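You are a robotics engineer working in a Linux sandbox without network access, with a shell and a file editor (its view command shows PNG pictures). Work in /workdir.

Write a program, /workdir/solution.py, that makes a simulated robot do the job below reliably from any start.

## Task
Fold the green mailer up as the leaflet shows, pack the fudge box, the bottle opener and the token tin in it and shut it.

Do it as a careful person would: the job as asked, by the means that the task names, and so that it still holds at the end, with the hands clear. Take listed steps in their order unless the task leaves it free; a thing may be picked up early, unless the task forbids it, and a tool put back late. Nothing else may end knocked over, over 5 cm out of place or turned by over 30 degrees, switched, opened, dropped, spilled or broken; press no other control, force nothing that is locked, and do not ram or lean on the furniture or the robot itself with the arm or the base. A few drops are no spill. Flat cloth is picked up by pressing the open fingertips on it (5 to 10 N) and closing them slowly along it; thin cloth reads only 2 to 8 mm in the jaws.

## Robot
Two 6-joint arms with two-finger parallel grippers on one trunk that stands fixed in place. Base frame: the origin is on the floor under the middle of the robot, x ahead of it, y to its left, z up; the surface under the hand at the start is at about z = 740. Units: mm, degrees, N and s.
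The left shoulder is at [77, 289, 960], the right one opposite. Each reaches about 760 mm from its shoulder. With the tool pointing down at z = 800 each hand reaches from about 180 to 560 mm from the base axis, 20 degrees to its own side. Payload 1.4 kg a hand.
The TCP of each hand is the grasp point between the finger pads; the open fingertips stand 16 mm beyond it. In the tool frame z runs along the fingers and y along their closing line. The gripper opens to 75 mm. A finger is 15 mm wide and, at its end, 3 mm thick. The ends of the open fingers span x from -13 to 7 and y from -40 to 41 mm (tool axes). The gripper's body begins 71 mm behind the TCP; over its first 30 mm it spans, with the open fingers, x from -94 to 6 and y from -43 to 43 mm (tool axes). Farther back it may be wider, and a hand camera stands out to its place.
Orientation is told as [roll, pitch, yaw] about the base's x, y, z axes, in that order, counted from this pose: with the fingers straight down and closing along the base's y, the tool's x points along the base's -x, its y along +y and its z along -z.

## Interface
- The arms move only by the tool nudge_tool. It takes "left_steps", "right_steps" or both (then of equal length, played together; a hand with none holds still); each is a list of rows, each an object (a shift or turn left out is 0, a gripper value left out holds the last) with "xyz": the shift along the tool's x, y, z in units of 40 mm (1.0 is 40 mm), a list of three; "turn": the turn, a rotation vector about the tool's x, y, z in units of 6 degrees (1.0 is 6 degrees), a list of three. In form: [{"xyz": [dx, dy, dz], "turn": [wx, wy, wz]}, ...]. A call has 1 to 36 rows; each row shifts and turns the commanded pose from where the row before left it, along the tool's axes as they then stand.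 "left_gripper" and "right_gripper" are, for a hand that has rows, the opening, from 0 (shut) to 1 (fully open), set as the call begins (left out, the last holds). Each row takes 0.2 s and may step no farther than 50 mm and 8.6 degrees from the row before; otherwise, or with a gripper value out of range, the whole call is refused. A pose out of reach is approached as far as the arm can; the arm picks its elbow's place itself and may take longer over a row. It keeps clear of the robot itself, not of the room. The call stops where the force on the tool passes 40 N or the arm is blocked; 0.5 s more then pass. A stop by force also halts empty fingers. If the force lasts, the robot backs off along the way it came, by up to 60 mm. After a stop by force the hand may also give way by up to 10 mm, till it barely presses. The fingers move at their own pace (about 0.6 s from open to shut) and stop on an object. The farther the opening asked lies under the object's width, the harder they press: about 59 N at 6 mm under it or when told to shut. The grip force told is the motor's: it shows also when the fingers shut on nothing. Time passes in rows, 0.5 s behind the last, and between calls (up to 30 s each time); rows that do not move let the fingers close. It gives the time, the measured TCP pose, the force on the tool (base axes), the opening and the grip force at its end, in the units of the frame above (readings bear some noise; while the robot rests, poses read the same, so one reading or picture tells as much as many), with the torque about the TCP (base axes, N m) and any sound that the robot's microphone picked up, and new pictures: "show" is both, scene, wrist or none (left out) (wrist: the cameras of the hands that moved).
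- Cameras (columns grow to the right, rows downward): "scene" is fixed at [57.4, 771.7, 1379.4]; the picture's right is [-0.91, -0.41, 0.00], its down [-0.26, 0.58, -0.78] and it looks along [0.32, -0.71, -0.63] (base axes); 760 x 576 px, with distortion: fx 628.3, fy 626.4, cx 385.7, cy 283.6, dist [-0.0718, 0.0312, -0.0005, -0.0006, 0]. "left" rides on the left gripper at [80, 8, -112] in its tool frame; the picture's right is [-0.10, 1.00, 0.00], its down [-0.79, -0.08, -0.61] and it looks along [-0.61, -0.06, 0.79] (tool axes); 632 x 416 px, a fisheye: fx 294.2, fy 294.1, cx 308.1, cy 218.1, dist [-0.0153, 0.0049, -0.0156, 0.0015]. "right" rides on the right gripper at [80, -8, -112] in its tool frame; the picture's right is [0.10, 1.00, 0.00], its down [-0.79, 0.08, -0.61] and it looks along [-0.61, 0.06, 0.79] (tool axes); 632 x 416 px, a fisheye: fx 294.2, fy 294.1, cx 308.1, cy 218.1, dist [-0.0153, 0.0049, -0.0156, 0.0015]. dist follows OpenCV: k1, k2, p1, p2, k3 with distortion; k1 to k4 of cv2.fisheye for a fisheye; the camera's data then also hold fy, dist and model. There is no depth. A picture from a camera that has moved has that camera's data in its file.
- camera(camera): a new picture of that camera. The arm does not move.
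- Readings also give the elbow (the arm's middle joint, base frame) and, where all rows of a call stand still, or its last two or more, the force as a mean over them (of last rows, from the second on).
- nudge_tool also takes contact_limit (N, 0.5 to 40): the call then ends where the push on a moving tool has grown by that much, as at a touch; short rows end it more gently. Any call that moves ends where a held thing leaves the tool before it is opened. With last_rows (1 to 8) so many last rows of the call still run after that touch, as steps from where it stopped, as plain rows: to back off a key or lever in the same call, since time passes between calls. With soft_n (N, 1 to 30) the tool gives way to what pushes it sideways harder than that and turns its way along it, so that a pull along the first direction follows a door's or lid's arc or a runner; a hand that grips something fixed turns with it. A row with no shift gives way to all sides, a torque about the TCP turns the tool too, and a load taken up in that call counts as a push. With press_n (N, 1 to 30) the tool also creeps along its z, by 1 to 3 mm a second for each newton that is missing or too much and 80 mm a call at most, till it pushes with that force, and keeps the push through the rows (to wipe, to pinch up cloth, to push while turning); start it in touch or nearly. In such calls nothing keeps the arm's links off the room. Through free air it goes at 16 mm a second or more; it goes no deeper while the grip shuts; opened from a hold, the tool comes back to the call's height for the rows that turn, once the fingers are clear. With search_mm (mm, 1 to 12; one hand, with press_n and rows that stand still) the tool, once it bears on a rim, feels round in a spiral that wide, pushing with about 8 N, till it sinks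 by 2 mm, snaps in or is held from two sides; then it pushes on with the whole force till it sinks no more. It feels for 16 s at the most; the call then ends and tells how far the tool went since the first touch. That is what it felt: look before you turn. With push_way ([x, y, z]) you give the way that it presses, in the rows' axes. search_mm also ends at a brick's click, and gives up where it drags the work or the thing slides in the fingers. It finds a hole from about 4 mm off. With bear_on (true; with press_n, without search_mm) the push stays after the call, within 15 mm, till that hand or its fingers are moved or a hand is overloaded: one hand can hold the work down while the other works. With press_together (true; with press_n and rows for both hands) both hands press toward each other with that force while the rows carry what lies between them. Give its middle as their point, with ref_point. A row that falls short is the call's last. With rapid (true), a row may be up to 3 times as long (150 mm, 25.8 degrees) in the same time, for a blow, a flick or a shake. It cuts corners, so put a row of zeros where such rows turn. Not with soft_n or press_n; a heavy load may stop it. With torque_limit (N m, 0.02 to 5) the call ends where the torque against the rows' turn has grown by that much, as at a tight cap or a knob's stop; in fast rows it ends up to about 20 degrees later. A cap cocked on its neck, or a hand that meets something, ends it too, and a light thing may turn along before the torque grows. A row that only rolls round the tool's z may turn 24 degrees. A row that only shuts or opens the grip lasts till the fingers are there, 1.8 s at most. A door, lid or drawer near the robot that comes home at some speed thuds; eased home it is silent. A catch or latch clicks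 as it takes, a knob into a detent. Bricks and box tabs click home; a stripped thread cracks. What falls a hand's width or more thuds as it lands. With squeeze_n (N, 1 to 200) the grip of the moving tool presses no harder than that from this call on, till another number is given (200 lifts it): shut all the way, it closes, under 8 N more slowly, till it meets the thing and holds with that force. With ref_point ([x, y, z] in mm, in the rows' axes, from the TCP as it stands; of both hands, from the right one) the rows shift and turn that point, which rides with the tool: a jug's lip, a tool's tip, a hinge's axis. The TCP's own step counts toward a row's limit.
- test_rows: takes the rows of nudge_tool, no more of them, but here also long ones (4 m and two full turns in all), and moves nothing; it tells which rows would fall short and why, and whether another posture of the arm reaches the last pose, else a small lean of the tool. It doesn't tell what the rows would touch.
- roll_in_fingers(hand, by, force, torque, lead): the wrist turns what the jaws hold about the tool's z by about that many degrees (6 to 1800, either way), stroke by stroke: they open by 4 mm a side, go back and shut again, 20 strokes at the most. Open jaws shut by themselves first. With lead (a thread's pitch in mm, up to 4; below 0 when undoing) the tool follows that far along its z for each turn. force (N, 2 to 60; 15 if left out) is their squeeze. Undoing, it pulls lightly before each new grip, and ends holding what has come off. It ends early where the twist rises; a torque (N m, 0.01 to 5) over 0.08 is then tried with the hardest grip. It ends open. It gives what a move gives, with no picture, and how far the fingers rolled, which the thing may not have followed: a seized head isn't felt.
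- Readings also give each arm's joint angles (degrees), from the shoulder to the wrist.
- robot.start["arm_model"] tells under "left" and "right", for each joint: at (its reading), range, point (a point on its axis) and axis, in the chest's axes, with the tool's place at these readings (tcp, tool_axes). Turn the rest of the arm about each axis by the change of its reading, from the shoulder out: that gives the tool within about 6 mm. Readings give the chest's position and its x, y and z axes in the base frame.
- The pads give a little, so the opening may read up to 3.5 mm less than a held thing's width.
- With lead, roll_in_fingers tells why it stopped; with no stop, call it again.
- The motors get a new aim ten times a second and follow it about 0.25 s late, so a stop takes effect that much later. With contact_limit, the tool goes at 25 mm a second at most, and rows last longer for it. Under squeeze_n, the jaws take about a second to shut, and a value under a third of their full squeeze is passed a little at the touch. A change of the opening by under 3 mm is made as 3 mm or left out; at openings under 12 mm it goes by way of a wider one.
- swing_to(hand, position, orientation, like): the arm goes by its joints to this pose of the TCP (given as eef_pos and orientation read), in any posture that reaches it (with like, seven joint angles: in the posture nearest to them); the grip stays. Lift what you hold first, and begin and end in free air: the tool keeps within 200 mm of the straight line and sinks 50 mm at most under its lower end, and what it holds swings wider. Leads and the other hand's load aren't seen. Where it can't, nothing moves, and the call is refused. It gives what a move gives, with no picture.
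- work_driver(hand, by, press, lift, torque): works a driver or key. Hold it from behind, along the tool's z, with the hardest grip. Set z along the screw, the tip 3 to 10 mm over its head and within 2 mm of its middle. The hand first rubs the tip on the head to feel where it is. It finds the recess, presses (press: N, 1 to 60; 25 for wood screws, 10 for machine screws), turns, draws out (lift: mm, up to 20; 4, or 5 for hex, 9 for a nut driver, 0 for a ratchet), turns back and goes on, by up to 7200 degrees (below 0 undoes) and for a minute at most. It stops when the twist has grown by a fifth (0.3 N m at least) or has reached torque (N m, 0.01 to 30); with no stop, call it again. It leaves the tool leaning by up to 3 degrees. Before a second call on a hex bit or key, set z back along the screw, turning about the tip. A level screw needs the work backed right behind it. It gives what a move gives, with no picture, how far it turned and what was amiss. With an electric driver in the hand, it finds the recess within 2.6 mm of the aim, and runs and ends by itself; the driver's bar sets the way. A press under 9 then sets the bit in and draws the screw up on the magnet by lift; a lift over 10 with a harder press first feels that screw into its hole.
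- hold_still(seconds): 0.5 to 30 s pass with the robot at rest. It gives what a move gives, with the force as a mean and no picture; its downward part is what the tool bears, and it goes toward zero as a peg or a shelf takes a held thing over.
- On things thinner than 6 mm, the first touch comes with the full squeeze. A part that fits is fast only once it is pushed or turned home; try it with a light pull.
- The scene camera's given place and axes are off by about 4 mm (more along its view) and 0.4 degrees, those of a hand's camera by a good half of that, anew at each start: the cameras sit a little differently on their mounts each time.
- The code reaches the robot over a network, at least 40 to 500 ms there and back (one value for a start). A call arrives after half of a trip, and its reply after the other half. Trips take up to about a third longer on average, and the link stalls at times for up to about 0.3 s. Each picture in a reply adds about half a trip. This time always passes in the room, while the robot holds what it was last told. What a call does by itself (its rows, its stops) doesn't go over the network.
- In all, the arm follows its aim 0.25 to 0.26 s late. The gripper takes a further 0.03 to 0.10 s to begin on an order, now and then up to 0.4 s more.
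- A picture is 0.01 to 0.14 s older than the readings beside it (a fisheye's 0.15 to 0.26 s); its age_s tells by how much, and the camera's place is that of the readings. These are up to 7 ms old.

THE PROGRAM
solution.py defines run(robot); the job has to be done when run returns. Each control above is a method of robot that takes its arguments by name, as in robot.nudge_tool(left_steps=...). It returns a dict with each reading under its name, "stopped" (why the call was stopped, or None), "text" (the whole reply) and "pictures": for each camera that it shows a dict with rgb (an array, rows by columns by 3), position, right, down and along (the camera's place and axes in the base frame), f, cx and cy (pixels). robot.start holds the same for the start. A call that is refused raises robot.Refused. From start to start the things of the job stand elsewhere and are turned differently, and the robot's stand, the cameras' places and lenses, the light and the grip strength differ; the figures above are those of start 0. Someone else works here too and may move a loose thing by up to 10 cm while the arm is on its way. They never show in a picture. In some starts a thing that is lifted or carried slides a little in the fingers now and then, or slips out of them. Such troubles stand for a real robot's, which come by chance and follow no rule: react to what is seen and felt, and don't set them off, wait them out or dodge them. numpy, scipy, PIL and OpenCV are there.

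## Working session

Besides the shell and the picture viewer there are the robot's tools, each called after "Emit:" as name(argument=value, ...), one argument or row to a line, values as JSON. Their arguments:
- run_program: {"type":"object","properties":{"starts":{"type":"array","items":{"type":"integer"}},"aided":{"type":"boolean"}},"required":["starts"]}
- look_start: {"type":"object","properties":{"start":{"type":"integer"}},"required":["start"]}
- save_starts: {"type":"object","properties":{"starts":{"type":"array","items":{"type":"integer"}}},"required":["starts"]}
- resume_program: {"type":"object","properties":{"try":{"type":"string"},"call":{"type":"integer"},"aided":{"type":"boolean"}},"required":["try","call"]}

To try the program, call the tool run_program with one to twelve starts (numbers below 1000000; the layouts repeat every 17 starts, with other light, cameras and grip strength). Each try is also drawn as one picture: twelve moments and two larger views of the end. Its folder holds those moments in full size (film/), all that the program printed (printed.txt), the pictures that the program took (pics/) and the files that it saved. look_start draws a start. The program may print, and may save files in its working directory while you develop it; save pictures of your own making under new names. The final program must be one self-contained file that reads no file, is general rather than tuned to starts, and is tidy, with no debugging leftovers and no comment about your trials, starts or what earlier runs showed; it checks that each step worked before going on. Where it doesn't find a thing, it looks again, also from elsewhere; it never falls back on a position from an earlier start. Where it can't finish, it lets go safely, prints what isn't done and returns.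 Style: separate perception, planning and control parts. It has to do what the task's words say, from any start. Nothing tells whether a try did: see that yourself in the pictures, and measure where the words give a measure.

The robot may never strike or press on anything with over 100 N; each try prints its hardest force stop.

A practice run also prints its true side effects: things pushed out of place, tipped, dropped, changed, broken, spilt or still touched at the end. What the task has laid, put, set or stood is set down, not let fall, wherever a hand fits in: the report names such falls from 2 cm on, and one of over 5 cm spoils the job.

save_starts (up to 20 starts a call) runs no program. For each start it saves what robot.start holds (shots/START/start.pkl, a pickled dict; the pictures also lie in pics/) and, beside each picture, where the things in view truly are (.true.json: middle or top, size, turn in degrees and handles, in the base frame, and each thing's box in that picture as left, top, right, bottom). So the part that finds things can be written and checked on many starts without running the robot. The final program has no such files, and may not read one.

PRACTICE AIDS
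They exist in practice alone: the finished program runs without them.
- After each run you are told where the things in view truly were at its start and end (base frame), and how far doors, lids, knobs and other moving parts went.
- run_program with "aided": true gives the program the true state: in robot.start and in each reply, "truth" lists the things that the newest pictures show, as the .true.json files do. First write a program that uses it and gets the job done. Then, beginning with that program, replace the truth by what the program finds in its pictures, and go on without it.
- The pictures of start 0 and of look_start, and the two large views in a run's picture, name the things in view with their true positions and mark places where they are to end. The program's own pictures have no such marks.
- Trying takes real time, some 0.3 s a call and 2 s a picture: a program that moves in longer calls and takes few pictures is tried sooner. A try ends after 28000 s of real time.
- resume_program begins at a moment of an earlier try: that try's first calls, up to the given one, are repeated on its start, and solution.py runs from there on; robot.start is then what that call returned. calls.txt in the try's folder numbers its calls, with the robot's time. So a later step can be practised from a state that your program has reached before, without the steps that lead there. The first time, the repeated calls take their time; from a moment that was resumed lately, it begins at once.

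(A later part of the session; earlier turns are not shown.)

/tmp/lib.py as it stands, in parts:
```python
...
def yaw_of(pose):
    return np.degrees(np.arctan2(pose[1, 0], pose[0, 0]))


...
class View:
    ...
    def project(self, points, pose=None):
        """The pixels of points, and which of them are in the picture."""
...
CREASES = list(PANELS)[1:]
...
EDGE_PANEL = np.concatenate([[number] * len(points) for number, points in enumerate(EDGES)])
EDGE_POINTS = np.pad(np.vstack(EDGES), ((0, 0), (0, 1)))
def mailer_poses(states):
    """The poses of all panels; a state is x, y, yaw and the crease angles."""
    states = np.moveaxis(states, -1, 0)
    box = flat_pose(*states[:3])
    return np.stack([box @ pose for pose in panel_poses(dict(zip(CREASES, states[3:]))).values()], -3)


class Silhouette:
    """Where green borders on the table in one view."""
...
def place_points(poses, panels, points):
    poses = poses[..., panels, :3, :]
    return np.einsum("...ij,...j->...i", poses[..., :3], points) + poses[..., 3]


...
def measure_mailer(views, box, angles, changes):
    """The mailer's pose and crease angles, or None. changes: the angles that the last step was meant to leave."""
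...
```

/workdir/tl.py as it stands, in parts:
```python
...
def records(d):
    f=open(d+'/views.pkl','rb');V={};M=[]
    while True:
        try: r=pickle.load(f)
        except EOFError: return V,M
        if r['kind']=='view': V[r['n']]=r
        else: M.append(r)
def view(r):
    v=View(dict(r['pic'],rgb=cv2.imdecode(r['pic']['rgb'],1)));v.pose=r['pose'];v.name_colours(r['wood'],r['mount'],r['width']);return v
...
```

```bash
cd /workdir && for s in 31 32; do echo "#### $s"; ./sg 052_start$s 15 99 "M,lid,tuck flap" | grep -v " wing " | cut -c1-170 | awk '/== 15/{p=0} /SEEN/{p=1} p' ; done
```

```text
#### 31
967.2 SEEN [429.6 1.8] -88.4 lid:36 tuck:-0 Lw:87 Rw:93
   ERR [0.7 0.6 -0] {'Lt': [90 94] 'Li': [90 86] 'Rt': [90 94] 'Ri': [90 86] 'Rw': [93 87]}
== 16 crease the tuck 967.2
979.9 at start [1.3 -32.2 198] lag [-1.3 3.1 0] w 0 F [3 10] M=[414 -2 741 -91 0] lid=39.1
981.7 steer [ 0.5 -0.1  0.2] [-4.2 -66.1 161.6] lag [4.2 -0.7 1.6] w 0 F [7 9] Lw=88.1 M=[413 -2 741 -90 0] Rw=88.1 lid=51.3 tuck=5.2
981.7 steer [-0.   0.6  0.7] [-9.6 60.2 36.1] lag [-0.4 4.8 5.9] w 0 F [7 9] 
983.6 steer [ 0.7 -0.2  0.1] [-1.3 -89.5 121.6] lag [1.3 -0.9 -0.4] w 0 F [4 7] Lw=88.5 Rw=88.5 lid=68.2 tuck=7.4
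983.6 steer [-0.1  1.2  1.4] [-9.9 60.1 36] lag [-0.1 4.9 6] w 0 F [4 7] 
985.4 steer [ 0.8 -0.3 -0.1] [-1.5 -99.2 75.7] lag [1.5 -1.2 -1.7] w 0 F [5 7] Lw=88.9 Rw=88.9 lid=85 tuck=9.1
985.4 steer [-0.   1.5  1.7] [-10.4 62.4 39.7] lag [0.4 2.6 2.3] w 0 F [5 7] 
986.8 steer [ 1.  -0.5 -0.5] [-0.9 -98.1 60.2] lag [0.9 -1.1 -3.6] w 0 F [7 10] lid=87.4 tuck=23.4
986.8 steer [0.1 1.7 1.9] [-10.8 62.8 40.3] lag [0.8 2.2 1.7] w 0 F [7 10] 
988.1 steer [ 1.2 -0.6 -1.1] [-2.4 -94.7 53.7] lag [2.4 -0.6 -4.8] w 0 F [11 7] lid=87.1 tuck=35.0
988.1 steer [0.1 1.8 1.9] [-10.5 64.8 41.7] lag [0.5 0.2 0.3] w 0 F [11 7] 
989.4 steer [ 0.9 -1.2 -2. ] [3.1 -84.8 50.3] lag [-3.1 -5.1 -7.5] w 0 F [11 12] Lw=88.8 M=[423 -4 742 -88 0] lid=87 tuck=39.7
989.4 steer [0.3 1.7 1.9] [-11.5 65.5 42.3] lag [1.5 -0.5 -0.3] w 0 F [11 12] 
990.6 steer [ 0.5 -1.5 -2.9] [3 -82.5 47.6] lag [-3 -2.8 -7.5] w 0 F [15 11] lid=86.8 tuck=45.2
990.6 steer [0.5 1.7 1.8] [-11.6 65 42.5] lag [1.6 -0 -0.5] w 0 F [15 11] 
991.9 steer [ 0.2 -1.9 -3. ] [2.7 -81.2 46.5] lag [-2.7 -2.9 -7.4] w 0 F [16 3] lid=86.6 tuck=48.4
991.9 steer [0.7 1.7 1.8] [-11.7 65.2 42.5] lag [1.7 -0.2 -0.5] w 0 F [16 3] 
997.8 held lid=86.2 tuck=54.4
1006.6 SEEN [428.2 -0.3] -89.9 lid:67 tuck:30
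   ERR [-0.7 1.5 -0.5] {'Lt': [90 94] 'Li': [90 86] 'Rt': [90 94] 'Ri': [90 86] 'Rw': [93 88]}
== 17 tuck the lid in 1006.6
1019 at start [10.3 -107.3 86.3] lag [-1.2 2.3 0.7] w 0 F [6 10] Lw=88.5 M=[416 -5 741 -91 0] Rw=88.5 lid=67.5 tuck=28.9
1020.3 steer [ 0.2 -0.7 -0.7] [7.3 -95 92.6] lag [1.7 -6 -6] w 0 F [8 12] Lw=88.3 M=[418 -4 742 -92 0] Rw=88.3 lid=59 tuck=47.6
1020.3 steer [0.1 0.4 0.9] [-11.1 62.1 34.8] lag [1.1 2.9 7.2] w 0 F [8 12] 
1021.5 steer [ 0.5 -0.9 -1. ] [6.8 -94 88.7] lag [2.2 -1.8 -2.5] w 0 F [8 4] M=[418 -4 741 -92 0] tuck=52.0
1021.5 steer [0.3 0.7 1.8] [-11.1 61.8 34.5] lag [1.1 3.2 7.5] w 0 F [8 4] 
1022.8 steer [ 1.1 -0.8 -0.8] [3.8 -90.1 84.2] lag [5.2 0.9 1.6] w 0 F [10 12] M=[421 -2 741 -93 0] tuck=56.7
1022.8 steer [0.6 0.8 2.6] [-12.7 64.5 35.1] lag [2.7 0.5 6.9] w 0 F [10 12] 
1024.1 steer [ 1.7 -0.  -0.2] [3.6 -88.4 80.8] lag [5.4 6.9 4.8] w 0 F [10 5] M=[421 -2 742 -93 0] lid=58.9 tuck=61.1
1024.1 steer [0.9 0.8 3. ] [-12.8 64.7 34.9] lag [2.8 0.3 7.1] w 0 F [10 5] 
1025.3 steer [ 2.4  0.2 -0.1] [3.8 -74.3 84.1] lag [5.2 1.6 1.5] w 0 F [11 6] Lw=88.1 M=[422 -1 742 -93 0] Rw=88.1 lid=52.1 tuck=77.4
1025.3 steer [1.3 0.7 3. ] [-13.1 66 35.3] lag [3.1 -1 6.7] w 0 F [11 6] 
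1026.6 steer [2.9 0.  0.1] [4.3 -63 79.8] lag [4.6 -1.4 1.1] w 0 F [11 10] Lw=88 Rw=88 lid=49.4 tuck=92.1
1026.6 steer [1.7 0.6 3. ] [-13.1 66.1 35.5] lag [3.1 -1.1 6.5] w 0 F [11 10] 
1032.4 held M=[422 -1 742 -92 0] lid=48.7 tuck=93.6
1034.7 released [9.4 -109.3 128.1] lag [-0.4 -0.7 -3.1] w 0 F [5 4] M=[421 -2 741 -93 0] lid=49.9 tuck=53.8
1038.2 SEEN [431.9 4.2] -92.3 lid:49 tuck:42
   ERR [1 3 0.2] {'tuck': [42 54] 'Lt': [90 93] 'Li': [90 86] 'Rt': [90 94] 'Ri': [90 86] 'Rw': [93 88]}
1045.5 at face [-1.5 -49.2 157.3] lag [-1 0.6 1.6] w 48.4 F [2 10] 
1046.7 steer [0.1 0.  0.5] [-3.1 -49.7 143.9] lag [0.6 0.3 4] w 48.4 F [3 8] Lw=88.1 M=[421 -1 741 -93 0] Rw=88.1 lid=51.5 tuck=59.9
1046.7 steer [-0.   0.3  0.7] [-9.7 62.3 36.4] lag [-0.3 2.7 5.6] w 0 F [3 8] 
1048.2 steer [0.4 0.  0.6] [-4.9 -41.3 127.5] lag [2.3 0 1.4] w 48.6 F [5 5] lid=53 tuck=82.8
1048.2 steer [-0.   0.6  1.4] [-10 62.3 36.3] lag [0 2.7 5.7] w 0 F [5 5] 
1049.4 steer [0.8 0.2 1.2] [-6.3 -37.1 115.3] lag [3.9 1.7 4.8] w 48.6 F [8 9] Lw=88.2 Rw=88.2 lid=55.8 tuck=95.1
1049.4 steer [0. 1. 2.] [-10.3 62.2 36.6] lag [0.3 2.8 5.4] w 0 F [8 9] 
1050.9 steer [1.3 0.1 1.1] [-6.3 -28.1 110.9] lag [4.1 -0.8 -0.6] w 48.6 F [8 8] M=[422 0 741 -94 0] lid=56 tuck=106.1
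1050.9 steer [0.1 1.2 2.5] [-11 62.9 37.5] lag [1 2.1 4.5] w 0 F [8 8] 
1052.2 steer [1.8 0.4 1.3] [-6.2 -29 99.1] lag [4.3 2.2 1.3] w 48.6 F [8 7] Lw=88.3 Rw=88.3 lid=61.6 tuck=107.2
1052.2 steer [0.3 1.4 3. ] [-11 63.3 37.6] lag [1 1.7 4.4] w 0 F [8 7] 
1054 steer [2.2 0.9 1.8] [-4.7 -32.6 84.2] lag [2.8 4.1 4.5] w 48.2 F [4 9] Lw=88.5 M=[423 -1 741 -93 0] Rw=88.5 lid=69.3 tuck=103.8
1054 steer [0.4 1.6 3. ] [-11.1 63.3 37.7] lag [1.1 1.7 4.3] w 0 F [4 9] 
1055.8 steer [2.2 1.1 1.9] [-2.3 -31.6 80.9] lag [0.3 1.8 0.2] w 48.2 F [4 10] Lw=88.6 M=[425 -2 741 -92 0] Rw=88.6 lid=71.6 tuck=102.9
1055.8 steer [0.7 1.6 3. ] [-12.2 65.4 41.3] lag [2.2 -0.4 0.7] w 0 F [4 10] 
1057.4 steer [ 0.2 -0.3  0.6] [0 -33.4 77.7] lag [1.7 -2.6 4.9] w 58.4 F [6 3] lid=72.8 tuck=102.2
1057.4 steer [ 0.4 -0.  -0. ] [-13.6 65.2 42.3] lag [3.6 -0.2 -0.3] w 0 F [6 3] 
1059.1 steer [ 0.4 -0.9  0.8] [-0.7 -34.4 81.7] lag [1.6 -4.5 2] w 58.4 F [7 1] tuck=102.1
1059.1 steer [ 0.8 -0.1 -0.1] [-13.1 65.5 42.4] lag [3.1 -0.5 -0.4] w 0 F [7 1] 
1060.8 steer [ 0.6 -1.4  1.2] [-1.6 -37.1 77.9] lag [1.9 -4.3 3.5] w 58.4 F [7 6] Lw=88.7 Rw=88.7 lid=79 tuck=98.8
1060.8 steer [ 1.  -0.2 -0.1] [-11.7 66.1 41.8] lag [1.7 -1.1 0.2] w 0 F [7 6] 
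1062.3 steer [ 0.9 -1.8  2. ] [-2.1 -39.4 70.3] lag [1.9 -3.7 6.4] w 58.4 F [6 6] Lw=88.9 Rw=88.9 lid=87.8 tuck=91.8
1062.3 steer [ 1.2 -0.4 -0. ] [-11.3 66.2 41.8] lag [1.3 -1.2 0.2] w 0 F [6 6] 
1063.6 steer [ 0.9 -2.3  2.4] [-1 -39.7 67.2] lag [0.6 -4 3.1] w 58.2 F [8 8] Lw=89 lid=91.4 tuck=88.1
1063.6 steer [ 1.2 -0.5  0. ] [-10.6 66.1 41.4] lag [0.6 -1.1 0.6] w 0 F [8 8] 
1072.1 SEEN [433.6 1.1] -92.2 lid:91 tuck:89
   ERR [-0.2 -0.1 0.2] {'Lt': [90 93] 'Li': [90 86] 'Rt': [90 93] 'Ri': [90 86] 'Rw': [93 89]}
== 18 shut the lid 1072.1
== 99 end 1072.1
#### 32
874.1 SEEN [430.7 1.5] -87.8 lid:37 tuck:-4 Lw:87 Rw:87
   ERR [1.1 0.5 -0.3] {'tuck': [-4 -1] 'Lo': [143 90] 'Lt': [151 94] 'Li': [90 86] 'Rt': [90 94] 'Ri': [90 86]}
== 16 crease the tuck 874.1
886.2 at start [0.4 -29 200.4] lag [-0.4 0.3 -2.5] w 0 F [3 10] M=[439 -4 741 -89 0] lid=39.8
887.8 steer [ 0.5 -0.4 -0.1] [-4 -62.4 164.6] lag [4 -3.6 -0.5] w 0 F [6 11] Lw=88 Rw=88 lid=50.2 tuck=4.4
887.8 steer [0.1 0.3 0.7] [-10.7 62.3 36] lag [0.7 2.7 6] w 0 F [6 11] 
889.4 steer [ 0.5 -0.7 -0.4] [-0.6 -87.5 125.7] lag [0.6 -2 -2.6] w 0 F [3 7] Lw=88.5 Rw=88.5 lid=66.1 tuck=6.4
889.4 steer [0.1 0.7 1.4] [-10.4 62.2 36] lag [0.4 2.8 6] w 0 F [3 7] 
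890.9 steer [ 0.7 -0.9 -0.6] [-0.9 -98.2 79] lag [0.9 -2 -2] w 0 F [5 2] Lw=88.8 Rw=88.9 lid=83.6 tuck=8.1
890.9 steer [0.2 1.  2.1] [-10.2 62.2 36.3] lag [0.2 2.8 5.7] w 0 F [5 2] 
892.1 steer [ 0.7 -1.3 -0.9] [-0.7 -96.2 58.8] lag [0.7 -3.1 -2.2] w 0 F [7 10] Lw=88.9 lid=87.3 tuck=24.4
892.1 steer [0.3 1.  2.2] [-11.1 65.1 41.4] lag [1.1 -0.1 0.6] w 0 F [7 10] 
893.1 steer [ 0.9 -1.7 -1.2] [-1.6 -91.9 51.2] lag [1.6 -3.5 -2.3] w 0 F [10 11] lid=87 tuck=39.2
893.1 steer [0.5 1.1 2.2] [-11.8 64.2 41.7] lag [1.8 0.8 0.3] w 0 F [10 11] 
894 steer [ 0.9 -2.1 -1.8] [0.1 -86.4 48.5] lag [-0.1 -3.5 -5.7] w 0 F [14 4] M=[444 -4 742 -87 0] lid=86.8 tuck=43.7
894 steer [0.7 1.4 2.2] [-11.9 62.6 42] lag [1.9 2.4 0] w 0 F [14 4] 
895.1 steer [ 1.  -2.2 -2.6] [-0.7 -84.7 46.8] lag [0.7 -0.6 -6.6] w 0 F [16 2] lid=86.7 tuck=47.4
895.1 steer [1.  1.7 2.2] [-12.4 62.4 42.4] lag [2.4 2.6 -0.4] w 0 F [16 2] 
896.1 steer [ 1.1 -2.2 -3. ] [-0.5 -83.5 46.1] lag [0.5 -0.6 -7.1] w 0 F [17 12] M=[444 -4 741 -87 0] lid=86.5 tuck=49.8
896.1 steer [1.4 1.9 2.1] [-13 63.4 42.7] lag [3 1.6 -0.8] w 0 F [17 12] 
901.7 held M=[444 -4 742 -87 0] lid=86.1 tuck=55.1
909.9 SEEN [432.1 2.2] -86.8 lid:67 tuck:30
   ERR [1.5 1.1 -0.3] {'Lo': [143 90] 'Lt': [151 94] 'Li': [90 86] 'Rt': [90 94] 'Ri': [90 86]}
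== 17 tuck the lid in 909.9
918.3 at start [8.7 -107.1 87.2] lag [0.4 2.2 0.2] w 0 F [7 10] Lw=88.5 M=[446 -4 741 -87 0] Rw=88.5 lid=67.8 tuck=29.6
919.5 steer [ 0.8 -0.9 -0.6] [2.6 -93.8 92.3] lag [6.5 -7.1 -5.4] w 0 F [10 9] Lw=88.3 M=[448 -1 742 -88 0] Rw=88.3 lid=59.8 tuck=48.4
919.5 steer [ 0.3 -0.1  0.1] [-12.6 65.7 41.2] lag [2.6 -0.7 0.8] w 0 F [10 9] 
920.5 steer [ 1.6 -1.3 -0.9] [2.3 -92.3 88.9] lag [6.7 -3.4 -2.5] w 0 F [9 13] M=[448 -1 741 -88 0] lid=59.7 tuck=52.2
920.5 steer [ 0.7 -0.2  0.2] [-13.2 66.1 41.2] lag [3.2 -1.1 0.8] w 0 F [9 13] 
921.5 steer [ 2.4 -1.1 -0.8] [2.4 -90.7 84.7] lag [6.6 1.5 1.2] w 0 F [10 3] tuck=56.9
921.5 steer [ 1.1 -0.3  0.3] [-13.1 65.5 40.9] lag [3.1 -0.5 1.1] w 0 F [10 3] 
922.4 steer [ 3.  -0.2 -0.2] [1.6 -88.5 81] lag [7.4 7 4.7] w 0 F [9 4] M=[449 0 741 -89 0] tuck=61.6
922.4 steer [ 1.5 -0.4  0.4] [-13.2 65.8 41.1] lag [3.2 -0.8 0.9] w 0 F [9 4] 
923.5 steer [ 3.  -0.3 -0.4] [2.5 -71.8 86.9] lag [6.4 -0.9 -1.3] w 0 F [10 8] Lw=88.1 Rw=88.1 lid=50.5 tuck=82.4
923.5 steer [ 1.8 -0.5  0.6] [-13 66.1 41.1] lag [3 -1.1 0.9] w 0 F [10 8] 
924.5 steer [ 3.  -0.4 -0.4] [2.7 -63 80.9] lag [6.2 -1.5 0] w 0 F [10 5] Lw=88 lid=49.9 tuck=94.3
924.5 steer [ 2.2 -0.6  0.7] [-12.9 66.1 41] lag [2.9 -1.1 1] w 0 F [10 5] 
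930 held Rw=88 lid=49.3 tuck=95.9
932 released [10.6 -107.4 128.4] lag [-1.6 -2.6 -3.3] w 0 F [5 1] Lw=88.1 Rw=88.1 lid=50.4 tuck=55.0
934.9 SEEN [435.8 12.4] -88.5 lid:48 tuck:37
   ERR [0.2 7.4 -0] {'tuck': [37 55] 'Lo': [143 90] 'Lt': [151 94] 'Li': [90 86] 'Rt': [90 94] 'Ri': [90 86]}
942.9 SEEN [436.3 5.4] -88.6 lid:47 tuck:57
   ERR [0.8 1.3 -0] {'Lo': [143 90] 'Lt': [151 94] 'Li': [90 86] 'Rt': [90 94] 'Ri': [90 86]}
951.3 at start [8.9 -90 111.3] lag [0.1 7.4 2.2] w 0 F [7 10] Lw=88 M=[448 -1 741 -89 0] Rw=88 lid=50.1 tuck=56.7
952.5 steer [ 0.8 -1.4 -0.7] [2.5 -69.6 112.8] lag [6.5 -11.8 -6.2] w 0 F [7 2] Lw=87.4 M=[447 3 741 -90 0] Rw=87.4 lid=39.9 tuck=81.3
952.5 steer [0.5 0.6 0.2] [-14.4 59.7 40.4] lag [4.4 5.3 1.6] w 0 F [7 2] 
953.4 steer [ 1.4 -3.  -1.5] [3.5 -65.3 106.1] lag [5.5 -14.2 -6.1] w 0 F [7 3] Lw=87.3 lid=39.8 tuck=89.7
953.4 steer [1.  1.3 0.4] [-13.8 59.3 40] lag [3.8 5.7 2] w 0 F [7 3] 
954.4 steer [ 2.1 -3.1 -1.3] [3.6 -69.8 92.7] lag [5.4 -7.1 1.1] w 0 F [8 3] Lw=87.9 Rw=87.9 lid=45 tuck=89.6
954.4 steer [1.4 2.  0.7] [-13.6 59.6 39.9] lag [3.6 5.4 2.1] w 0 F [8 3] 
955.5 steer [ 2.6 -3.1 -1.2] [4.8 -68.3 86.9] lag [4.1 -5.3 1.1] w 0 F [9 1] lid=45.6 tuck=92.9
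955.5 steer [1.9 2.6 1. ] [-13.8 59.3 39.8] lag [3.8 5.7 2.2] w 0 F [9 1] 
956.4 steer [ 2.9 -3.1 -1. ] [4.6 -68.4 82.1] lag [4.3 -0.9 1.7] w 0 F [8 0] Lw=88 Rw=88 lid=47.2 tuck=94.9
956.4 steer [2.3 2.9 1.2] [-13.6 59.2 39.6] lag [3.6 5.8 2.4] w 0 F [8 0] 
957.4 steer [ 2.9 -2.9 -0.8] [4.9 -66.2 79.1] lag [4 1.7 1.8] w 0 F [8 1] lid=47.6 tuck=98.5
957.4 steer [2.6 2.9 1.5] [-12.9 60 39.7] lag [2.9 5 2.3] w 0 F [8 1] 
963 held lid=47.9
964.8 released [9.3 -108.9 127.3] lag [-0.3 -1.1 -2.2] w 0 F [5 2] lid=48.9 tuck=57.9
967.7 SEEN [434.2 5.1] -89.7 lid:48 tuck:71
   ERR [0.7 -3 -0.2] {'tuck': [71 58] 'Lt': [151 94] 'Li': [90 86] 'Rt': [90 94] 'Ri': [90 86]}
973.5 at face [-2.3 -44.8 143.5] lag [-0.2 1.6 -2.3] w 47.9 F [5 6] M=[446 3 741 -90 0] lid=49.3 tuck=66.7
974.6 steer [-0.   0.2  0.2] [-2.2 -41.3 129.6] lag [-0.3 1.6 1.9] w 47.9 F [6 9] Lw=88.1 Rw=88.1 lid=51.8 tuck=82.3
974.6 steer [0.6 0.2 0.3] [-14.8 63.3 39.2] lag [4.8 1.7 2.8] w 0 F [6 9] 
975.5 steer [-0.1  0.2  0.2] [-2.2 -41.4 129.3] lag [-0.3 0.2 -0.4] w 47.9 F [4 11] M=[447 3 741 -90 0] lid=52 tuck=82.9
975.5 steer [1.2 0.4 0.7] [-15 63.2 39.2] lag [5 1.8 2.8] w 0 F [4 11] 
976.5 steer [0.2 0.2 0.4] [-4.5 -35.1 118.1] lag [2.1 -0.3 1.9] w 47.9 F [9 3] Lw=88.2 M=[447 4 741 -90 0] Rw=88.2 lid=54.2 tuck=97.2
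976.5 steer [1.7 0.8 1. ] [-14.2 62.1 39.6] lag [4.2 2.9 2.4] w 0 F [9 3] 
977.7 steer [ 0.6 -0.1  0. ] [-5.5 -27 113.4] lag [3.4 -1.8 -3] w 47.9 F [9 5] M=[448 4 741 -91 0] lid=54.4 tuck=109.3
977.7 steer [2.2 1.  1.3] [-14.2 63 39.5] lag [4.2 2 2.5] w 0 F [9 5] 
978.7 steer [1.  0.3 0.4] [-5.2 -29.8 97.8] lag [3.3 3 2.6] w 47.9 F [9 3] Lw=88.4 Rw=88.4 lid=62.2 tuck=108.9
978.7 steer [2.5 1.3 1.6] [-12.9 62.8 39.5] lag [2.9 2.2 2.5] w 0 F [9 3] 
979.6 steer [1.2 0.5 0.5] [-3.4 -30.3 87.1] lag [1.5 1.8 1.6] w 47.9 F [4 6] Lw=88.5 M=[451 2 742 -93 0] Rw=88.5 lid=68.2 tuck=104.1
979.6 steer [2.3 1.1 1.7] [-8.2 66.1 40.6] lag [-1.8 -1.1 1.4] w 0 F [4 6] 
980.6 steer [1.3 0.6 0.5] [-3.5 -30.8 81.3] lag [1.6 1 -0.2] w 47.9 F [5 6] Lw=88.6 M=[451 2 741 -93 0] Rw=88.6 lid=71.2 tuck=103.0
980.6 steer [2.2 0.9 1.8] [-9.2 67.1 41.3] lag [-0.8 -2.1 0.7] w 0 F [5 6] 
982 steer [ 0.4 -0.5  0.4] [-1.3 -32.1 79] lag [3 -3.9 3.6] w 58.1 F [4 1] M=[450 2 741 -93 0] lid=71.4 tuck=102.7
982 steer [-0.1 -0.1  0.1] [-9.2 66 41.6] lag [-0.8 -1 0.4] w 0 F [4 1] 
983.4 steer [ 0.5 -1.1  0.5] [-0.5 -33.3 82.9] lag [1.5 -5.6 0.8] w 58.1 F [6 1] tuck=102.6
983.4 steer [-0.2 -0.2  0.1] [-9.2 65.7 41.5] lag [-0.8 -0.7 0.5] w 0 F [6 1] 
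984.7 steer [ 0.7 -1.7  0.9] [-0.6 -36.4 78.4] lag [0.9 -5 3] w 58.1 F [6 4] Lw=88.7 Rw=88.7 lid=78.8 tuck=98.9
984.7 steer [-0.3 -0.3  0.2] [-9 65.5 41.5] lag [-1 -0.5 0.5] w 0 F [6 4] 
986.1 steer [ 0.8 -2.4  1.4] [-1.5 -37.9 72.7] lag [1.4 -5.2 4.1] w 58.1 F [7 2] Lw=88.9 Rw=88.9 lid=86.1 tuck=93.4
986.1 steer [-0.4 -0.3  0.2] [-9 65.4 41.7] lag [-1 -0.4 0.3] w 0 F [7 2] 
987.1 steer [ 0.9 -3.   1.7] [-1.1 -38 67.7] lag [0.7 -5.7 2.7] w 58.1 F [7 1] Lw=89 Rw=89 lid=91.4 tuck=88.2
987.1 steer [-0.6 -0.4  0.2] [-8.8 65.4 41.7] lag [-1.2 -0.4 0.3] w 0 F [7 1] 
995.2 SEEN [437.6 7] -92.6 lid:91 tuck:88
   ERR [1.1 -0.1 -0.1] {'Lo': [143 90] 'Lt': [151 94] 'Li': [90 86] 'Rt': [90 94] 'Ri': [90 86]}
== 18 shut the lid 995.2
== 99 end 995.2
```

```bash
cd /workdir && for s in 38; do echo "#### $s"; ./sg 052_start$s 14 99 "M,lid,tuck flap" | grep -v " wing " | cut -c1-170 ; done; grep -n "STOP\|TROUBLE" runs/052_start*/log.txt | cut -c1-200
```

```text
#### 38
== 14 crease the lid 868.6
877.4 creasing [17.9 87.6 219.1] lag [-2.9 -2.8 2.5] w 0 F [2 8] 
879.1 creasing [16.5 29.5 217.4] lag [-1.5 -4.9 1.1] w 0 F [2 9] lid=6.5 tuck=18.8
880.9 creasing [14.9 -15.7 196.6] lag [0.1 -8.8 -0.7] w 0 F [1 8] lid=23.6 tuck=22.1
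882.6 creasing [14.3 -51.7 162.1] lag [0.7 -4.6 -0.7] w 0 F [1 6] lid=43.2 tuck=24.1
883.9 creasing [10.1 -57.4 130.3] lag [4.9 7 0.6] w 0 F [1 6] Lw=-4.2 M=[434 1 741 -87 0] Rw=-4.5 lid=57.8 tuck=25.0
885.4 creasing [13.3 -46.4 96.1] lag [1.7 10.5 3.1] w 0 F [1 6] Lw=-14.6 M=[449 1 741 -85 0] Rw=-14.7 lid=73.9 tuck=24.8
886.7 creasing [13.6 -49.5 68.2] lag [1.4 15 6.3] w 0 F [2 6] Rw=-24.5 lid=87.2 tuck=24.5
892.4 held lid=87.3
900.2 SEEN [447.6 6.4] -84.9 lid:51 tuck:21 Lw:-11 Rw:-11
   ERR [1.2 0.9 0.1] {'Lt': [90 95] 'Li': [90 85] 'Rfe': [93 90] 'Rt': [90 95]}
== 15 fold the wings 900.2
926.8 let go [85.6 -47.5 104] lag [-0.5 -1.3 -1.1] w 16 F [5 4] Lw=86.8 M=[437 -1 741 -90 0] Rw=87 tuck=-2.8
926.8 let go [83.2 -46.3 107.7] lag [2 -1.6 -1.8] w 16 F [5 4] 
932.3 SEEN [430.1 0.8] -89.7 lid:39 tuck:121 Lw:87 Rw:87
   ERR [1.8 -0.7 0.4] {'tuck': [121 -3] 'Lt': [90 94] 'Li': [90 86] 'Rfe': [93 90] 'Rt': [90 94] 'Ri': [90 86]}
== 16 crease the tuck 932.3
== 17 tuck the lid in 932.3
946.9 at start [-6.7 -88.7 65.5] lag [15.6 51.4 17.2] w 0 F [17 18] Lw=88.4 M=[475 50 741 -23 0] Rw=88.4
948.4 steer [3.  3.  1.7] [-20 -88.1 56.5] lag [28.9 42.5 14.2] w 0 F [13 19] M=[476 57 741 -26 0] Rw=89
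948.4 steer [-2.1 -3.   0.1] [7.6 118.2 41] lag [-17.6 -53.2 0.9] w 0 F [13 19] 
TROUBLE  2 (left hand): the arm was blocked (hand on something outside); the commanded pose is now the measured one
965.4 SEEN [463.6 63.9] -28.5 lid:91 tuck:88
   ERR [1.2 0.4 -0.5] {'lid': [91 65] 'tuck': [88 -3] 'Lt': [90 94] 'Li': [90 86]}
== 18 shut the lid 965.4
== 99 end 965.4
runs/052_start18/log.txt:92:STOP stopped in row 7 (left hand): the force on the tool passed its limit at 40 N (the readings are from after the stop); the commanded pose is now the measured one []
runs/052_start18/log.txt:93:TROUBLE stopped in row 7 (left hand): the force on the tool passed its limit at 40 N (the readings are from after the stop); the commanded pose is now the measured one
runs/052_start18/log.txt:426:TROUBLE the right hand cannot reach [ 528. -114.  782.]
runs/052_start18/log.txt:431:TROUBLE the right hand cannot reach [ 528. -115.  782.]
runs/052_start18/log.txt:436:TROUBLE the right hand cannot reach [ 528. -114.  782.]
runs/052_start31/log.txt:69:STOP stopped in row 4 (right hand): the force on the tool passed its limit at 40 N (the readings are from after the stop); the commanded pose is now the measured one []
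runs/052_start31/log.txt:70:TROUBLE stopped in row 4 (right hand): the force on the tool passed its limit at 40 N (the readings are from after the stop); the commanded pose is now the measured one
runs/052_start31/log.txt:363:TROUBLE the bottle opener is not found
runs/052_start32/log.txt:313:STOP stopped in row 5 (left hand): the force on the tool passed its limit at 40 N (the readings are from after the stop); the commanded pose is now the measured one []
runs/052_start32/log.txt:314:TROUBLE stopped in row 5 (left hand): the force on the tool passed its limit at 40 N (the readings are from after the stop); the commanded pose is now the measured one
runs/052_start32/log.txt:377:STOP stopped in row 6 (right hand): the held thing left the tool; the commanded pose is now the measured one []
runs/052_start32/log.txt:378:TROUBLE stopped in row 6 (right hand): the held thing left the tool; the commanded pose is now the measured one
runs/052_start38/log.txt:412:STOP stopped in row 2 (left hand): the arm was blocked (hand on something outside); the commanded pose is now the measured one []
runs/052_start38/log.txt:413:TROUBLE stopped in row 2 (left hand): the arm was blocked (hand on something outside); the commanded pose is now the measured one
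```

```bash
cd /workdir && cat ev.py mv.py x/dbg.py x/dev.py mk sg | head -330; grep -n "^fit" runs/052_start38/log.txt | tail -8; grep -n "^fit" runs/052_start18/log.txt | tail -12
```

```text
"""re-run measure_mailer on recorded views: ev.py RUNGLOB [stage prefix...]"""
import sys;sys.path.insert(0,'/workdir');from tl import *
import lib
def short(k): return k if isinstance(k,str) else 'LxR'[k[1]+1]+''.join(w[0] for w in k[0].split())
msg=[];lib.log=lambda *a:msg.append(a)
for d in sorted(glob.glob('/workdir/runs/'+sys.argv[1]+'*')):
    V,M=records(d);print('#',d[-12:])
    for m in M:
        if len(sys.argv)>2 and m['stage'][:2] not in sys.argv[2:]: continue
        vs=[view(V[n]) for n in m['views']];t0=time.time();msg.clear();r=measure_mailer(vs,m['box'],m['angles'],m['changes'])
        if r is None: print(m['stage'],'NONE');continue
        A=m['A'];print(m['stage'][:14],msg[0][1],gap(r[0],m['M'])[[0,1,5]] if m['M'] is not None else '',' '.join(f"{short(k)}:{r[1][k]:.0f}/{A[k]:.0f}" if k in A else f"{short(k)}:{r[1][k]:.0f}/?" for k in CREASES if (k in A and abs(r[1][k]-A[k])>2.5) or (k not in A and k in m['changes'])),f"{time.time()-t0:.1f}s",[x[1:] for x in msg[1:]] or "")
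"""which things moved while untouched: mv.py RUNGLOB"""
import sys;sys.path.insert(0,'/workdir');from tl import *
for d in sorted(glob.glob('/workdir/runs/'+sys.argv[1]+'*')):
    V,M=records(d);last={};out=[]
    for n in sorted(V):
        for t in V[n]['truth'] or []:
            if t['name'] in('green mailer','fudge box','bottle opener','token tin'):
                p=np.array(t['centre'][:2])
                if t['name'] in last and np.linalg.norm(p-last[t['name']])>12 and V[n]['t']<260: out.append(f"{V[n]['t']:.0f}:{t['name'].split()[0]}:{np.linalg.norm(p-last[t['name']]):.0f}")
                last[t['name']]=p
    L=open(d+'/log.txt').read().split('\n')
    print(d[-11:],[l.split()[-1] for l in L if l.startswith('== 00') or l.startswith('== 01')],' '.join(out))
import pickle, json, os, sys, time
LOG=open('log.txt','w')
def _f(x):
    if isinstance(x,np.ndarray): return np.round(x.astype(float),1).tolist()
    if isinstance(x,(float,np.floating)): return round(float(x),2)
    if isinstance(x,dict): return {k:_f(v) for k,v in x.items()}
    if isinstance(x,(list,tuple)): return [_f(v) for v in x]
    return x
def log(*a): print(*[_f(x) for x in a],file=LOG,flush=True)
def tru(reply):
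    o={}
    for t in reply.get('truth',[]):
        n=t['name'].replace('green mailer ','').replace('left','L').replace('right','R').replace(' wall','')
        if 'now' in t: o[n]=t['now'] if abs(t["now"])>1.2 else None
        elif n=='green mailer': o['M']=t['centre']+[t['yaw'],t['tilt']]
    return ' '.join(f'{k}={v}' for k,v in sorted(o.items()) if v is not None)
JOB=None;DRY=globals().get('DRY',False);TRUTH={};GAUGE=np.eye(4);NV=[0]
TN={'front':'front wall','back':'back wall','lid':'lid','tuck':'tuck flap'}
for _s,_n in((-1,'left'),(1,'right')):
    for _k,_v in{'front ear':'front ear','back ear':'back ear','outer':'outer wall','top':'wall top','inner':'inner wall','wing':'lid wing'}.items(): TN[_k,_s]=f'{_n} {_v}'
def short(k): return k if isinstance(k,str) else 'LxR'[k[1]+1]+''.join(w[0] for w in k[0].split())
def tpose(n):
    t=TRUTH.get(n);return None if t is None else GAUGE@flat_pose(*t['centre'][:2],t['yaw'])
def tangles(): return {k:TRUTH['green mailer '+v]['now'] for k,v in TN.items() if 'green mailer '+v in TRUTH}
def note(t,arm=None,bench=None):
    rig=JOB.rig;x=[]
    if arm:
        B=bench.frame[:3,:3].T
        x=[bench.tip(arm),'lag',B@gap(arm.goal,arm.pose)[:3],'w',arm.width,'F',[int(np.linalg.norm(a.force)) for a in rig.arms]]
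    log(round(rig.reply['t'],1),t,*x,tru(rig.reply))
    if any(x['name']=='green mailer' and x['centre'][2]<700 for x in rig.reply.get('truth',[])): raise Fatal('fell')
class Fatal(Exception): pass
def note_item(item):
    p=tpose(item.name)
    if p is not None: log('   item err',item.name,gap(item.pose,p)[[0,1,5]],'z',TRUTH[item.name]['centre'][2],'tilt',TRUTH[item.name]['tilt'])
_take=Rig.take
def _t(self,reply):
    _take(self,reply)
    for l in reply.get('text','').split('\n'):
        if l.strip() and not l.startswith(('t:','left','right','chest','truth','stops so','stopped in')) and not DRY: log('  TXT',reply.get('t'),l[:150])
Rig.take=_t
_look=Rig.look;SAVED=open('views.pkl','wb');LOOKS=[]
def _l(self,arm):
    v=_look(self,arm);TRUTH.update({t['name']:t for t in self.seen.get('truth',[])});NV[0]+=1;LOOKS.append(NV[0])
    if not DRY:
        pickle.dump(dict(kind='view',n=NV[0],t=self.reply['t'],arm=arm.name,pose=v.pose,q=v.q,wood=arm.wood,mount=arm.mount,width=arm.width,truth=self.seen.get('truth'),gauge=GAUGE,
            pic=dict(self.seen['pictures'][arm.name],rgb=cv2.imencode('.png',np.uint8(v.rgb),[cv2.IMWRITE_PNG_COMPRESSION,1])[1])),SAVED);SAVED.flush()
    return v
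Rig.look=_l
_measure=Scout.measure
def _m(self,arms,changes):
    TRUTH.clear();LOOKS.clear();box,angles=self.box,dict(self.angles);t0=time.process_time()
    if DRY: self.angles.update(changes)
    ok=_measure(self,arms,changes);M,A=tpose('green mailer'),tangles()
    if DRY: self.box,self.angles=box,{**angles,**changes}
    pickle.dump(dict(kind='measure',views=list(LOOKS),box=box,angles=angles,changes=changes,M=M,A=A,stage=STAGE[0]),SAVED);SAVED.flush()
    log(round(self.rig.reply['t'],1),'SEEN' if ok else 'UNSEEN',self.box[:2,3],round(yaw_of(self.box),1),' '.join(f'{short(k)}:{self.angles[k]:.0f}' for k in CREASES if k in changes or abs(self.angles[k]-angles[k])>3),f'cpu {time.process_time()-t0:.1f}')
    if M is not None:
        e=gap(self.box,M)[[0,1,5]];bad={short(k):(round(self.angles[k]),round(a)) for k,a in A.items() if abs(self.angles[k]-a)>3}
        log('   ERR',e,bad)
        if TRUTH['green mailer']['centre'][2]<700: raise Fatal('fell')
        if OVERRIDE:
            if np.abs(e).max()>4 or not ok: self.box=M;log('   override pose')
            for k,a in A.items():
                if abs(self.angles[k]-a)>6 or not ok: self.angles[k]=a
            return True
    return ok
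Scout.measure=_m;STAGE=['']
def run(robot):
    global JOB,GAUGE
    if FROM:
        S=pickle.load(open(FROM,'rb'));rig=Rig.__new__(Rig);rig.robot=robot;rig.reply=robot.start;rig.carrying=False;rig.clicks=0;job=Job(rig)
        for i,n in enumerate(('left','right')):
            a=Arm.__new__(Arm);a.__dict__=S['arms'][i];c=Chain.__new__(Chain);c.__dict__=a.chain;a.chain=c;setattr(rig,n,a)
        rig.arms=[rig.left,rig.right];job.__dict__.update(S['job']);GAUGE=S['gauge'];job.table=Table.__new__(Table);job.table.__dict__=S['table']
        for it,p in zip(job.items,S['poses']): it.pose=p
    else: job=Job(Rig(robot));rig=job.rig
    JOB=job
    if DRY: robot.sync(rig)
    def mark(n):
        STAGE[0]=n
        pickle.dump(dict(arms=[dict(a.__dict__,chain=a.chain.__dict__) for a in rig.arms],job={k:v for k,v in job.__dict__.items() if k not in('rig','items','table')},
            poses=[i.pose for i in job.items],table=job.table.__dict__,gauge=GAUGE,t=rig.reply['t']),open(n.replace(' ','_')+'.pkl','wb'))
        log('==',n,rig.reply['t'])
    n='survey'
    try:
        if not FROM:
            job.survey();M=tpose('green mailer')
            if M is not None: GAUGE=job.box@inv(M)
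            log('SURVEY',job.box[:2,3],yaw_of(job.box),'gauge',gap(GAUGE,np.eye(4))[[0,1,5]],job.table.__dict__)
            for it in job.items: note_item(it)
        on=not FROM
        for i,st in enumerate(job.stages()):
            on=on or i==FIRST
            if on:
                n=f'{i:02d} {st.name}';mark(n);job.achieve(st)
                if i==LAST: break
        mark('99 end');print('done',round(rig.reply['t']))
    except (Trouble,Fatal) as e: log('FAILED',n,e);print('failed',n,e)
#!/usr/bin/env python3
"""./mk RUN_startS|-START FIRST LAST [free] [nodry]: stages by number; free = no override by the truth"""
import sys,glob,os,pickle,subprocess
os.chdir('/workdir');run,first,last=sys.argv[1],int(sys.argv[2]),int(sys.argv[3]);frm=None
if run[0]=='-': start=int(run[1:] or 16)
else:
    r,_,s=run.partition(':');d=glob.glob(f'/workdir/runs/{int(r):03d}_start{s}*')[0];start=int(d.split('start')[1])
    frm=(glob.glob(f'{d}/{first:02d}_*.pkl') or [d+'/99_end.pkl'])[0]
    t=pickle.load(open(frm,'rb'))['t'];C=[l.split() for l in open(d+'/calls.txt') if l.split() and l.split()[0].isdigit()]
    c=min(C,key=lambda c:abs(float(c[1])-t));print('resume',os.path.basename(d),'call',c[0],'t',t,c[1],os.path.basename(frm))
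src=''.join(open(f).read() for f in sorted(glob.glob('src/[a-y]_*.py')))
open('/tmp/lib.py','w').write(src+'\ndef log(*a): pass\n')
open('solution.py','w').write(src+open('x/dbg.py').read()+f'FROM={frm!r};FIRST={first!r};LAST={last!r};OVERRIDE={"free" not in sys.argv}\n'+open('x/dev.py').read())
if 'nodry' not in sys.argv: print(subprocess.run(['python3','dry.py',str(start%17)],capture_output=True,text=True,stdin=subprocess.DEVNULL,).stdout[-4500:])
#!/bin/bash
# ./sg RUN_start FROM TO keys : stage log
./lg2 $1 "$4" | sed -n "/^== $2/,/^== $3/p" | grep -vE "^fit|^\[" | sed -E 's/ back ear=/be=/g;s/ front ear=/fe=/g;s/ outer=/o=/g;s/ top=/t=/g;s/ inner=/i=/g;s/ lid wing=/w=/g;s/ flap//;s/ cpu [0-9.]+//;s/stopped in row//;s/the force on the tool passed its limit at//;s/\(the readings.*//' | grep -v ^STOP
339:fit 0.02 [309]
347:fit 0.06 [310, 306]
356:fit 0.05 [317, 307]
364:fit 0.02 [314]
372:fit 0.07 [313, 299]
384:fit 0.05 [322, 306]
404:fit 0.17 [282, 265]
414:fit 0.35 [271, 277]
334:fit 0.03 [358, 380]
343:fit 0.04 [376]
351:fit 0.04 [374, 360]
360:fit 0.03 [375]
368:fit 0.05 [377, 358]
380:fit 0.05 [328, 327]
400:fit 0.19 [265, 267]
420:fit 0.09 [409]
423:fit 0.08 [297, 310]
428:fit 0.09 [301, 325]
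433:fit 0.1 [285, 313]
438:fit 0.11 [292, 312]
```

```bash
cd /workdir && cat tl.py; cat > vis.py <<'E'
"""vis.py RUN STAGEPREFIX [n]: draws the fit (red) and the truth (blue) on the colour names"""
import sys;sys.path.insert(0,'/workdir');from tl import *
import lib
d=glob.glob('/workdir/runs/'+sys.argv[1]+'*')[0];V,M=records(d)
ms=[m for m in M if m['stage'][:2]==sys.argv[2]];m=ms[int(sys.argv[3]) if len(sys.argv)>3 else -1]
vs=[view(V[n]) for n in m['views']];r=measure_mailer(vs,m['box'],m['angles'],m['changes'])
def st(b,a): return np.array([*b[:2,3],yaw_of(b)]+[a.get(k,m['angles'][k]) for k in CREASES])
out=[]
for v in vs:
    im=cv2.resize(np.uint8(v.rgb)[...,::-1],None,fx=1.5,fy=1.5)
    for s,c in ((st(m['M'],m['A']),(255,80,0)),)+(((st(*r),(0,0,255)),) if r else ()):
        uv,seen=v.project(place_points(mailer_poses(s),EDGE_PANEL,EDGE_POINTS))
        for p in uv[seen]: cv2.circle(im,tuple(np.int32(p*1.5)),1,c,-1)
    for p in Silhouette(v).rim: cv2.circle(im,tuple(np.int32(p*1.5)),1,(0,255,255),-1)
    out.append(im)
cv2.imwrite('/tmp/v.png',np.hstack(out))
print(m['changes'],{k:(round(r[1][k]),round(m['A'][k])) for k in m['A']})
E
python3 vis.py 052_start38 15
```

```text
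import sys,pickle,glob,time;sys.path.insert(0,'/tmp')
from lib import *
np.set_printoptions(precision=1,suppress=True,linewidth=170)
COL=np.array([[0,0,0],[60,130,200],[60,160,40],[180,255,255],[255,0,255],[0,0,255],[160,160,160]],np.uint8)
def survey(d):
    S=pickle.load(open(d+'/views.pkl','rb'));T={};V=[];wood={}
    for s in S:
        for t in s['truth'] or []: T[t['name']]=t
    st=pickle.load(open('shots/0/start.pkl','rb'))
    for s in S[1:]:
        v=View(s['pic']);v.pose=s['pose'];v.arm=s['arm'];wood[v.arm]=v.name_colours(wood.get(v.arm),Arm(v.arm,st).mount,75);V.append(v)
    return V,T
def records(d):
    f=open(d+'/views.pkl','rb');V={};M=[]
    while True:
        try: r=pickle.load(f)
        except EOFError: return V,M
        if r['kind']=='view': V[r['n']]=r
        else: M.append(r)
def view(r):
    v=View(dict(r['pic'],rgb=cv2.imdecode(r['pic']['rgb'],1)));v.pose=r['pose'];v.name_colours(r['wood'],r['mount'],r['width']);return v
def draw(v,box=None,angles=None,lab=False):
    im=np.ascontiguousarray(COL[v.colours] if lab else np.uint8(v.rgb)[...,::-1])
    if box is not None:
        P=panel_poses(angles)
        for (n,p),e in zip(P.items(),EDGES):
            uv=v.project(apply(box@p,np.c_[e,np.full(len(e),1.3)]))[0];cv2.polylines(im,[np.int32(uv*4)],True,(255,0,255),1,cv2.LINE_AA,2)
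    return im
def misses(v,box,angles,scale=2):
    s=Silhouette(v);st=np.array([*box[:2,3],yaw_of(box)]+[angles[k] for k in CREASES]);pa,pt,rim,way,m=s.pairs(mailer_poses(st))
    im=draw(v);x0,y0=np.maximum(0,s.rim.min(0)-15).astype(int);x1,y1=(s.rim.max(0)+15).astype(int)
    im=cv2.resize(np.uint8(np.clip(im*1.4,0,255)),None,fx=scale,fy=scale,interpolation=cv2.INTER_CUBIC);P=panel_poses(angles)
    for (n,p),e in zip(P.items(),EDGES):
        uv=v.project(apply(box@p,np.c_[e,np.full(len(e),1.3)]))[0];cv2.polylines(im,[np.int32((uv+.5)*4*scale)],True,(255,0,255),1,cv2.LINE_AA,2)
    uv=v.project(place_points(mailer_poses(st),pa,pt))[0]
    for a,b,k in zip(uv,rim,m):
        if k>2: cv2.line(im,tuple(np.int32((a+.5)*scale).tolist()),tuple(np.int32((b+.5)*scale).tolist()),(255,255,0),1)
    out=np.zeros((300*scale,320*scale,3),np.uint8);c=im[y0*scale:y1*scale,x0*scale:x1*scale][:300*scale,:320*scale];out[:c.shape[0],:c.shape[1]]=c;return out
{'lid': 39, 'tuck': 4, ('wing', -1): 87, ('wing', 1): 87} {'tuck': (121, -3), ('front ear', -1): (89, 90), ('outer', -1): (90, 90), ('top', -1): (90, 94), ('inner', -1): (90, 86), ('wing', -1): (87, 87), ('front ear', 1): (93, 90), ('outer', 1): (91, 90), ('top', 1): (90, 94), ('inner', 1): (90, 86), ('wing', 1): (87, 87)}
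```

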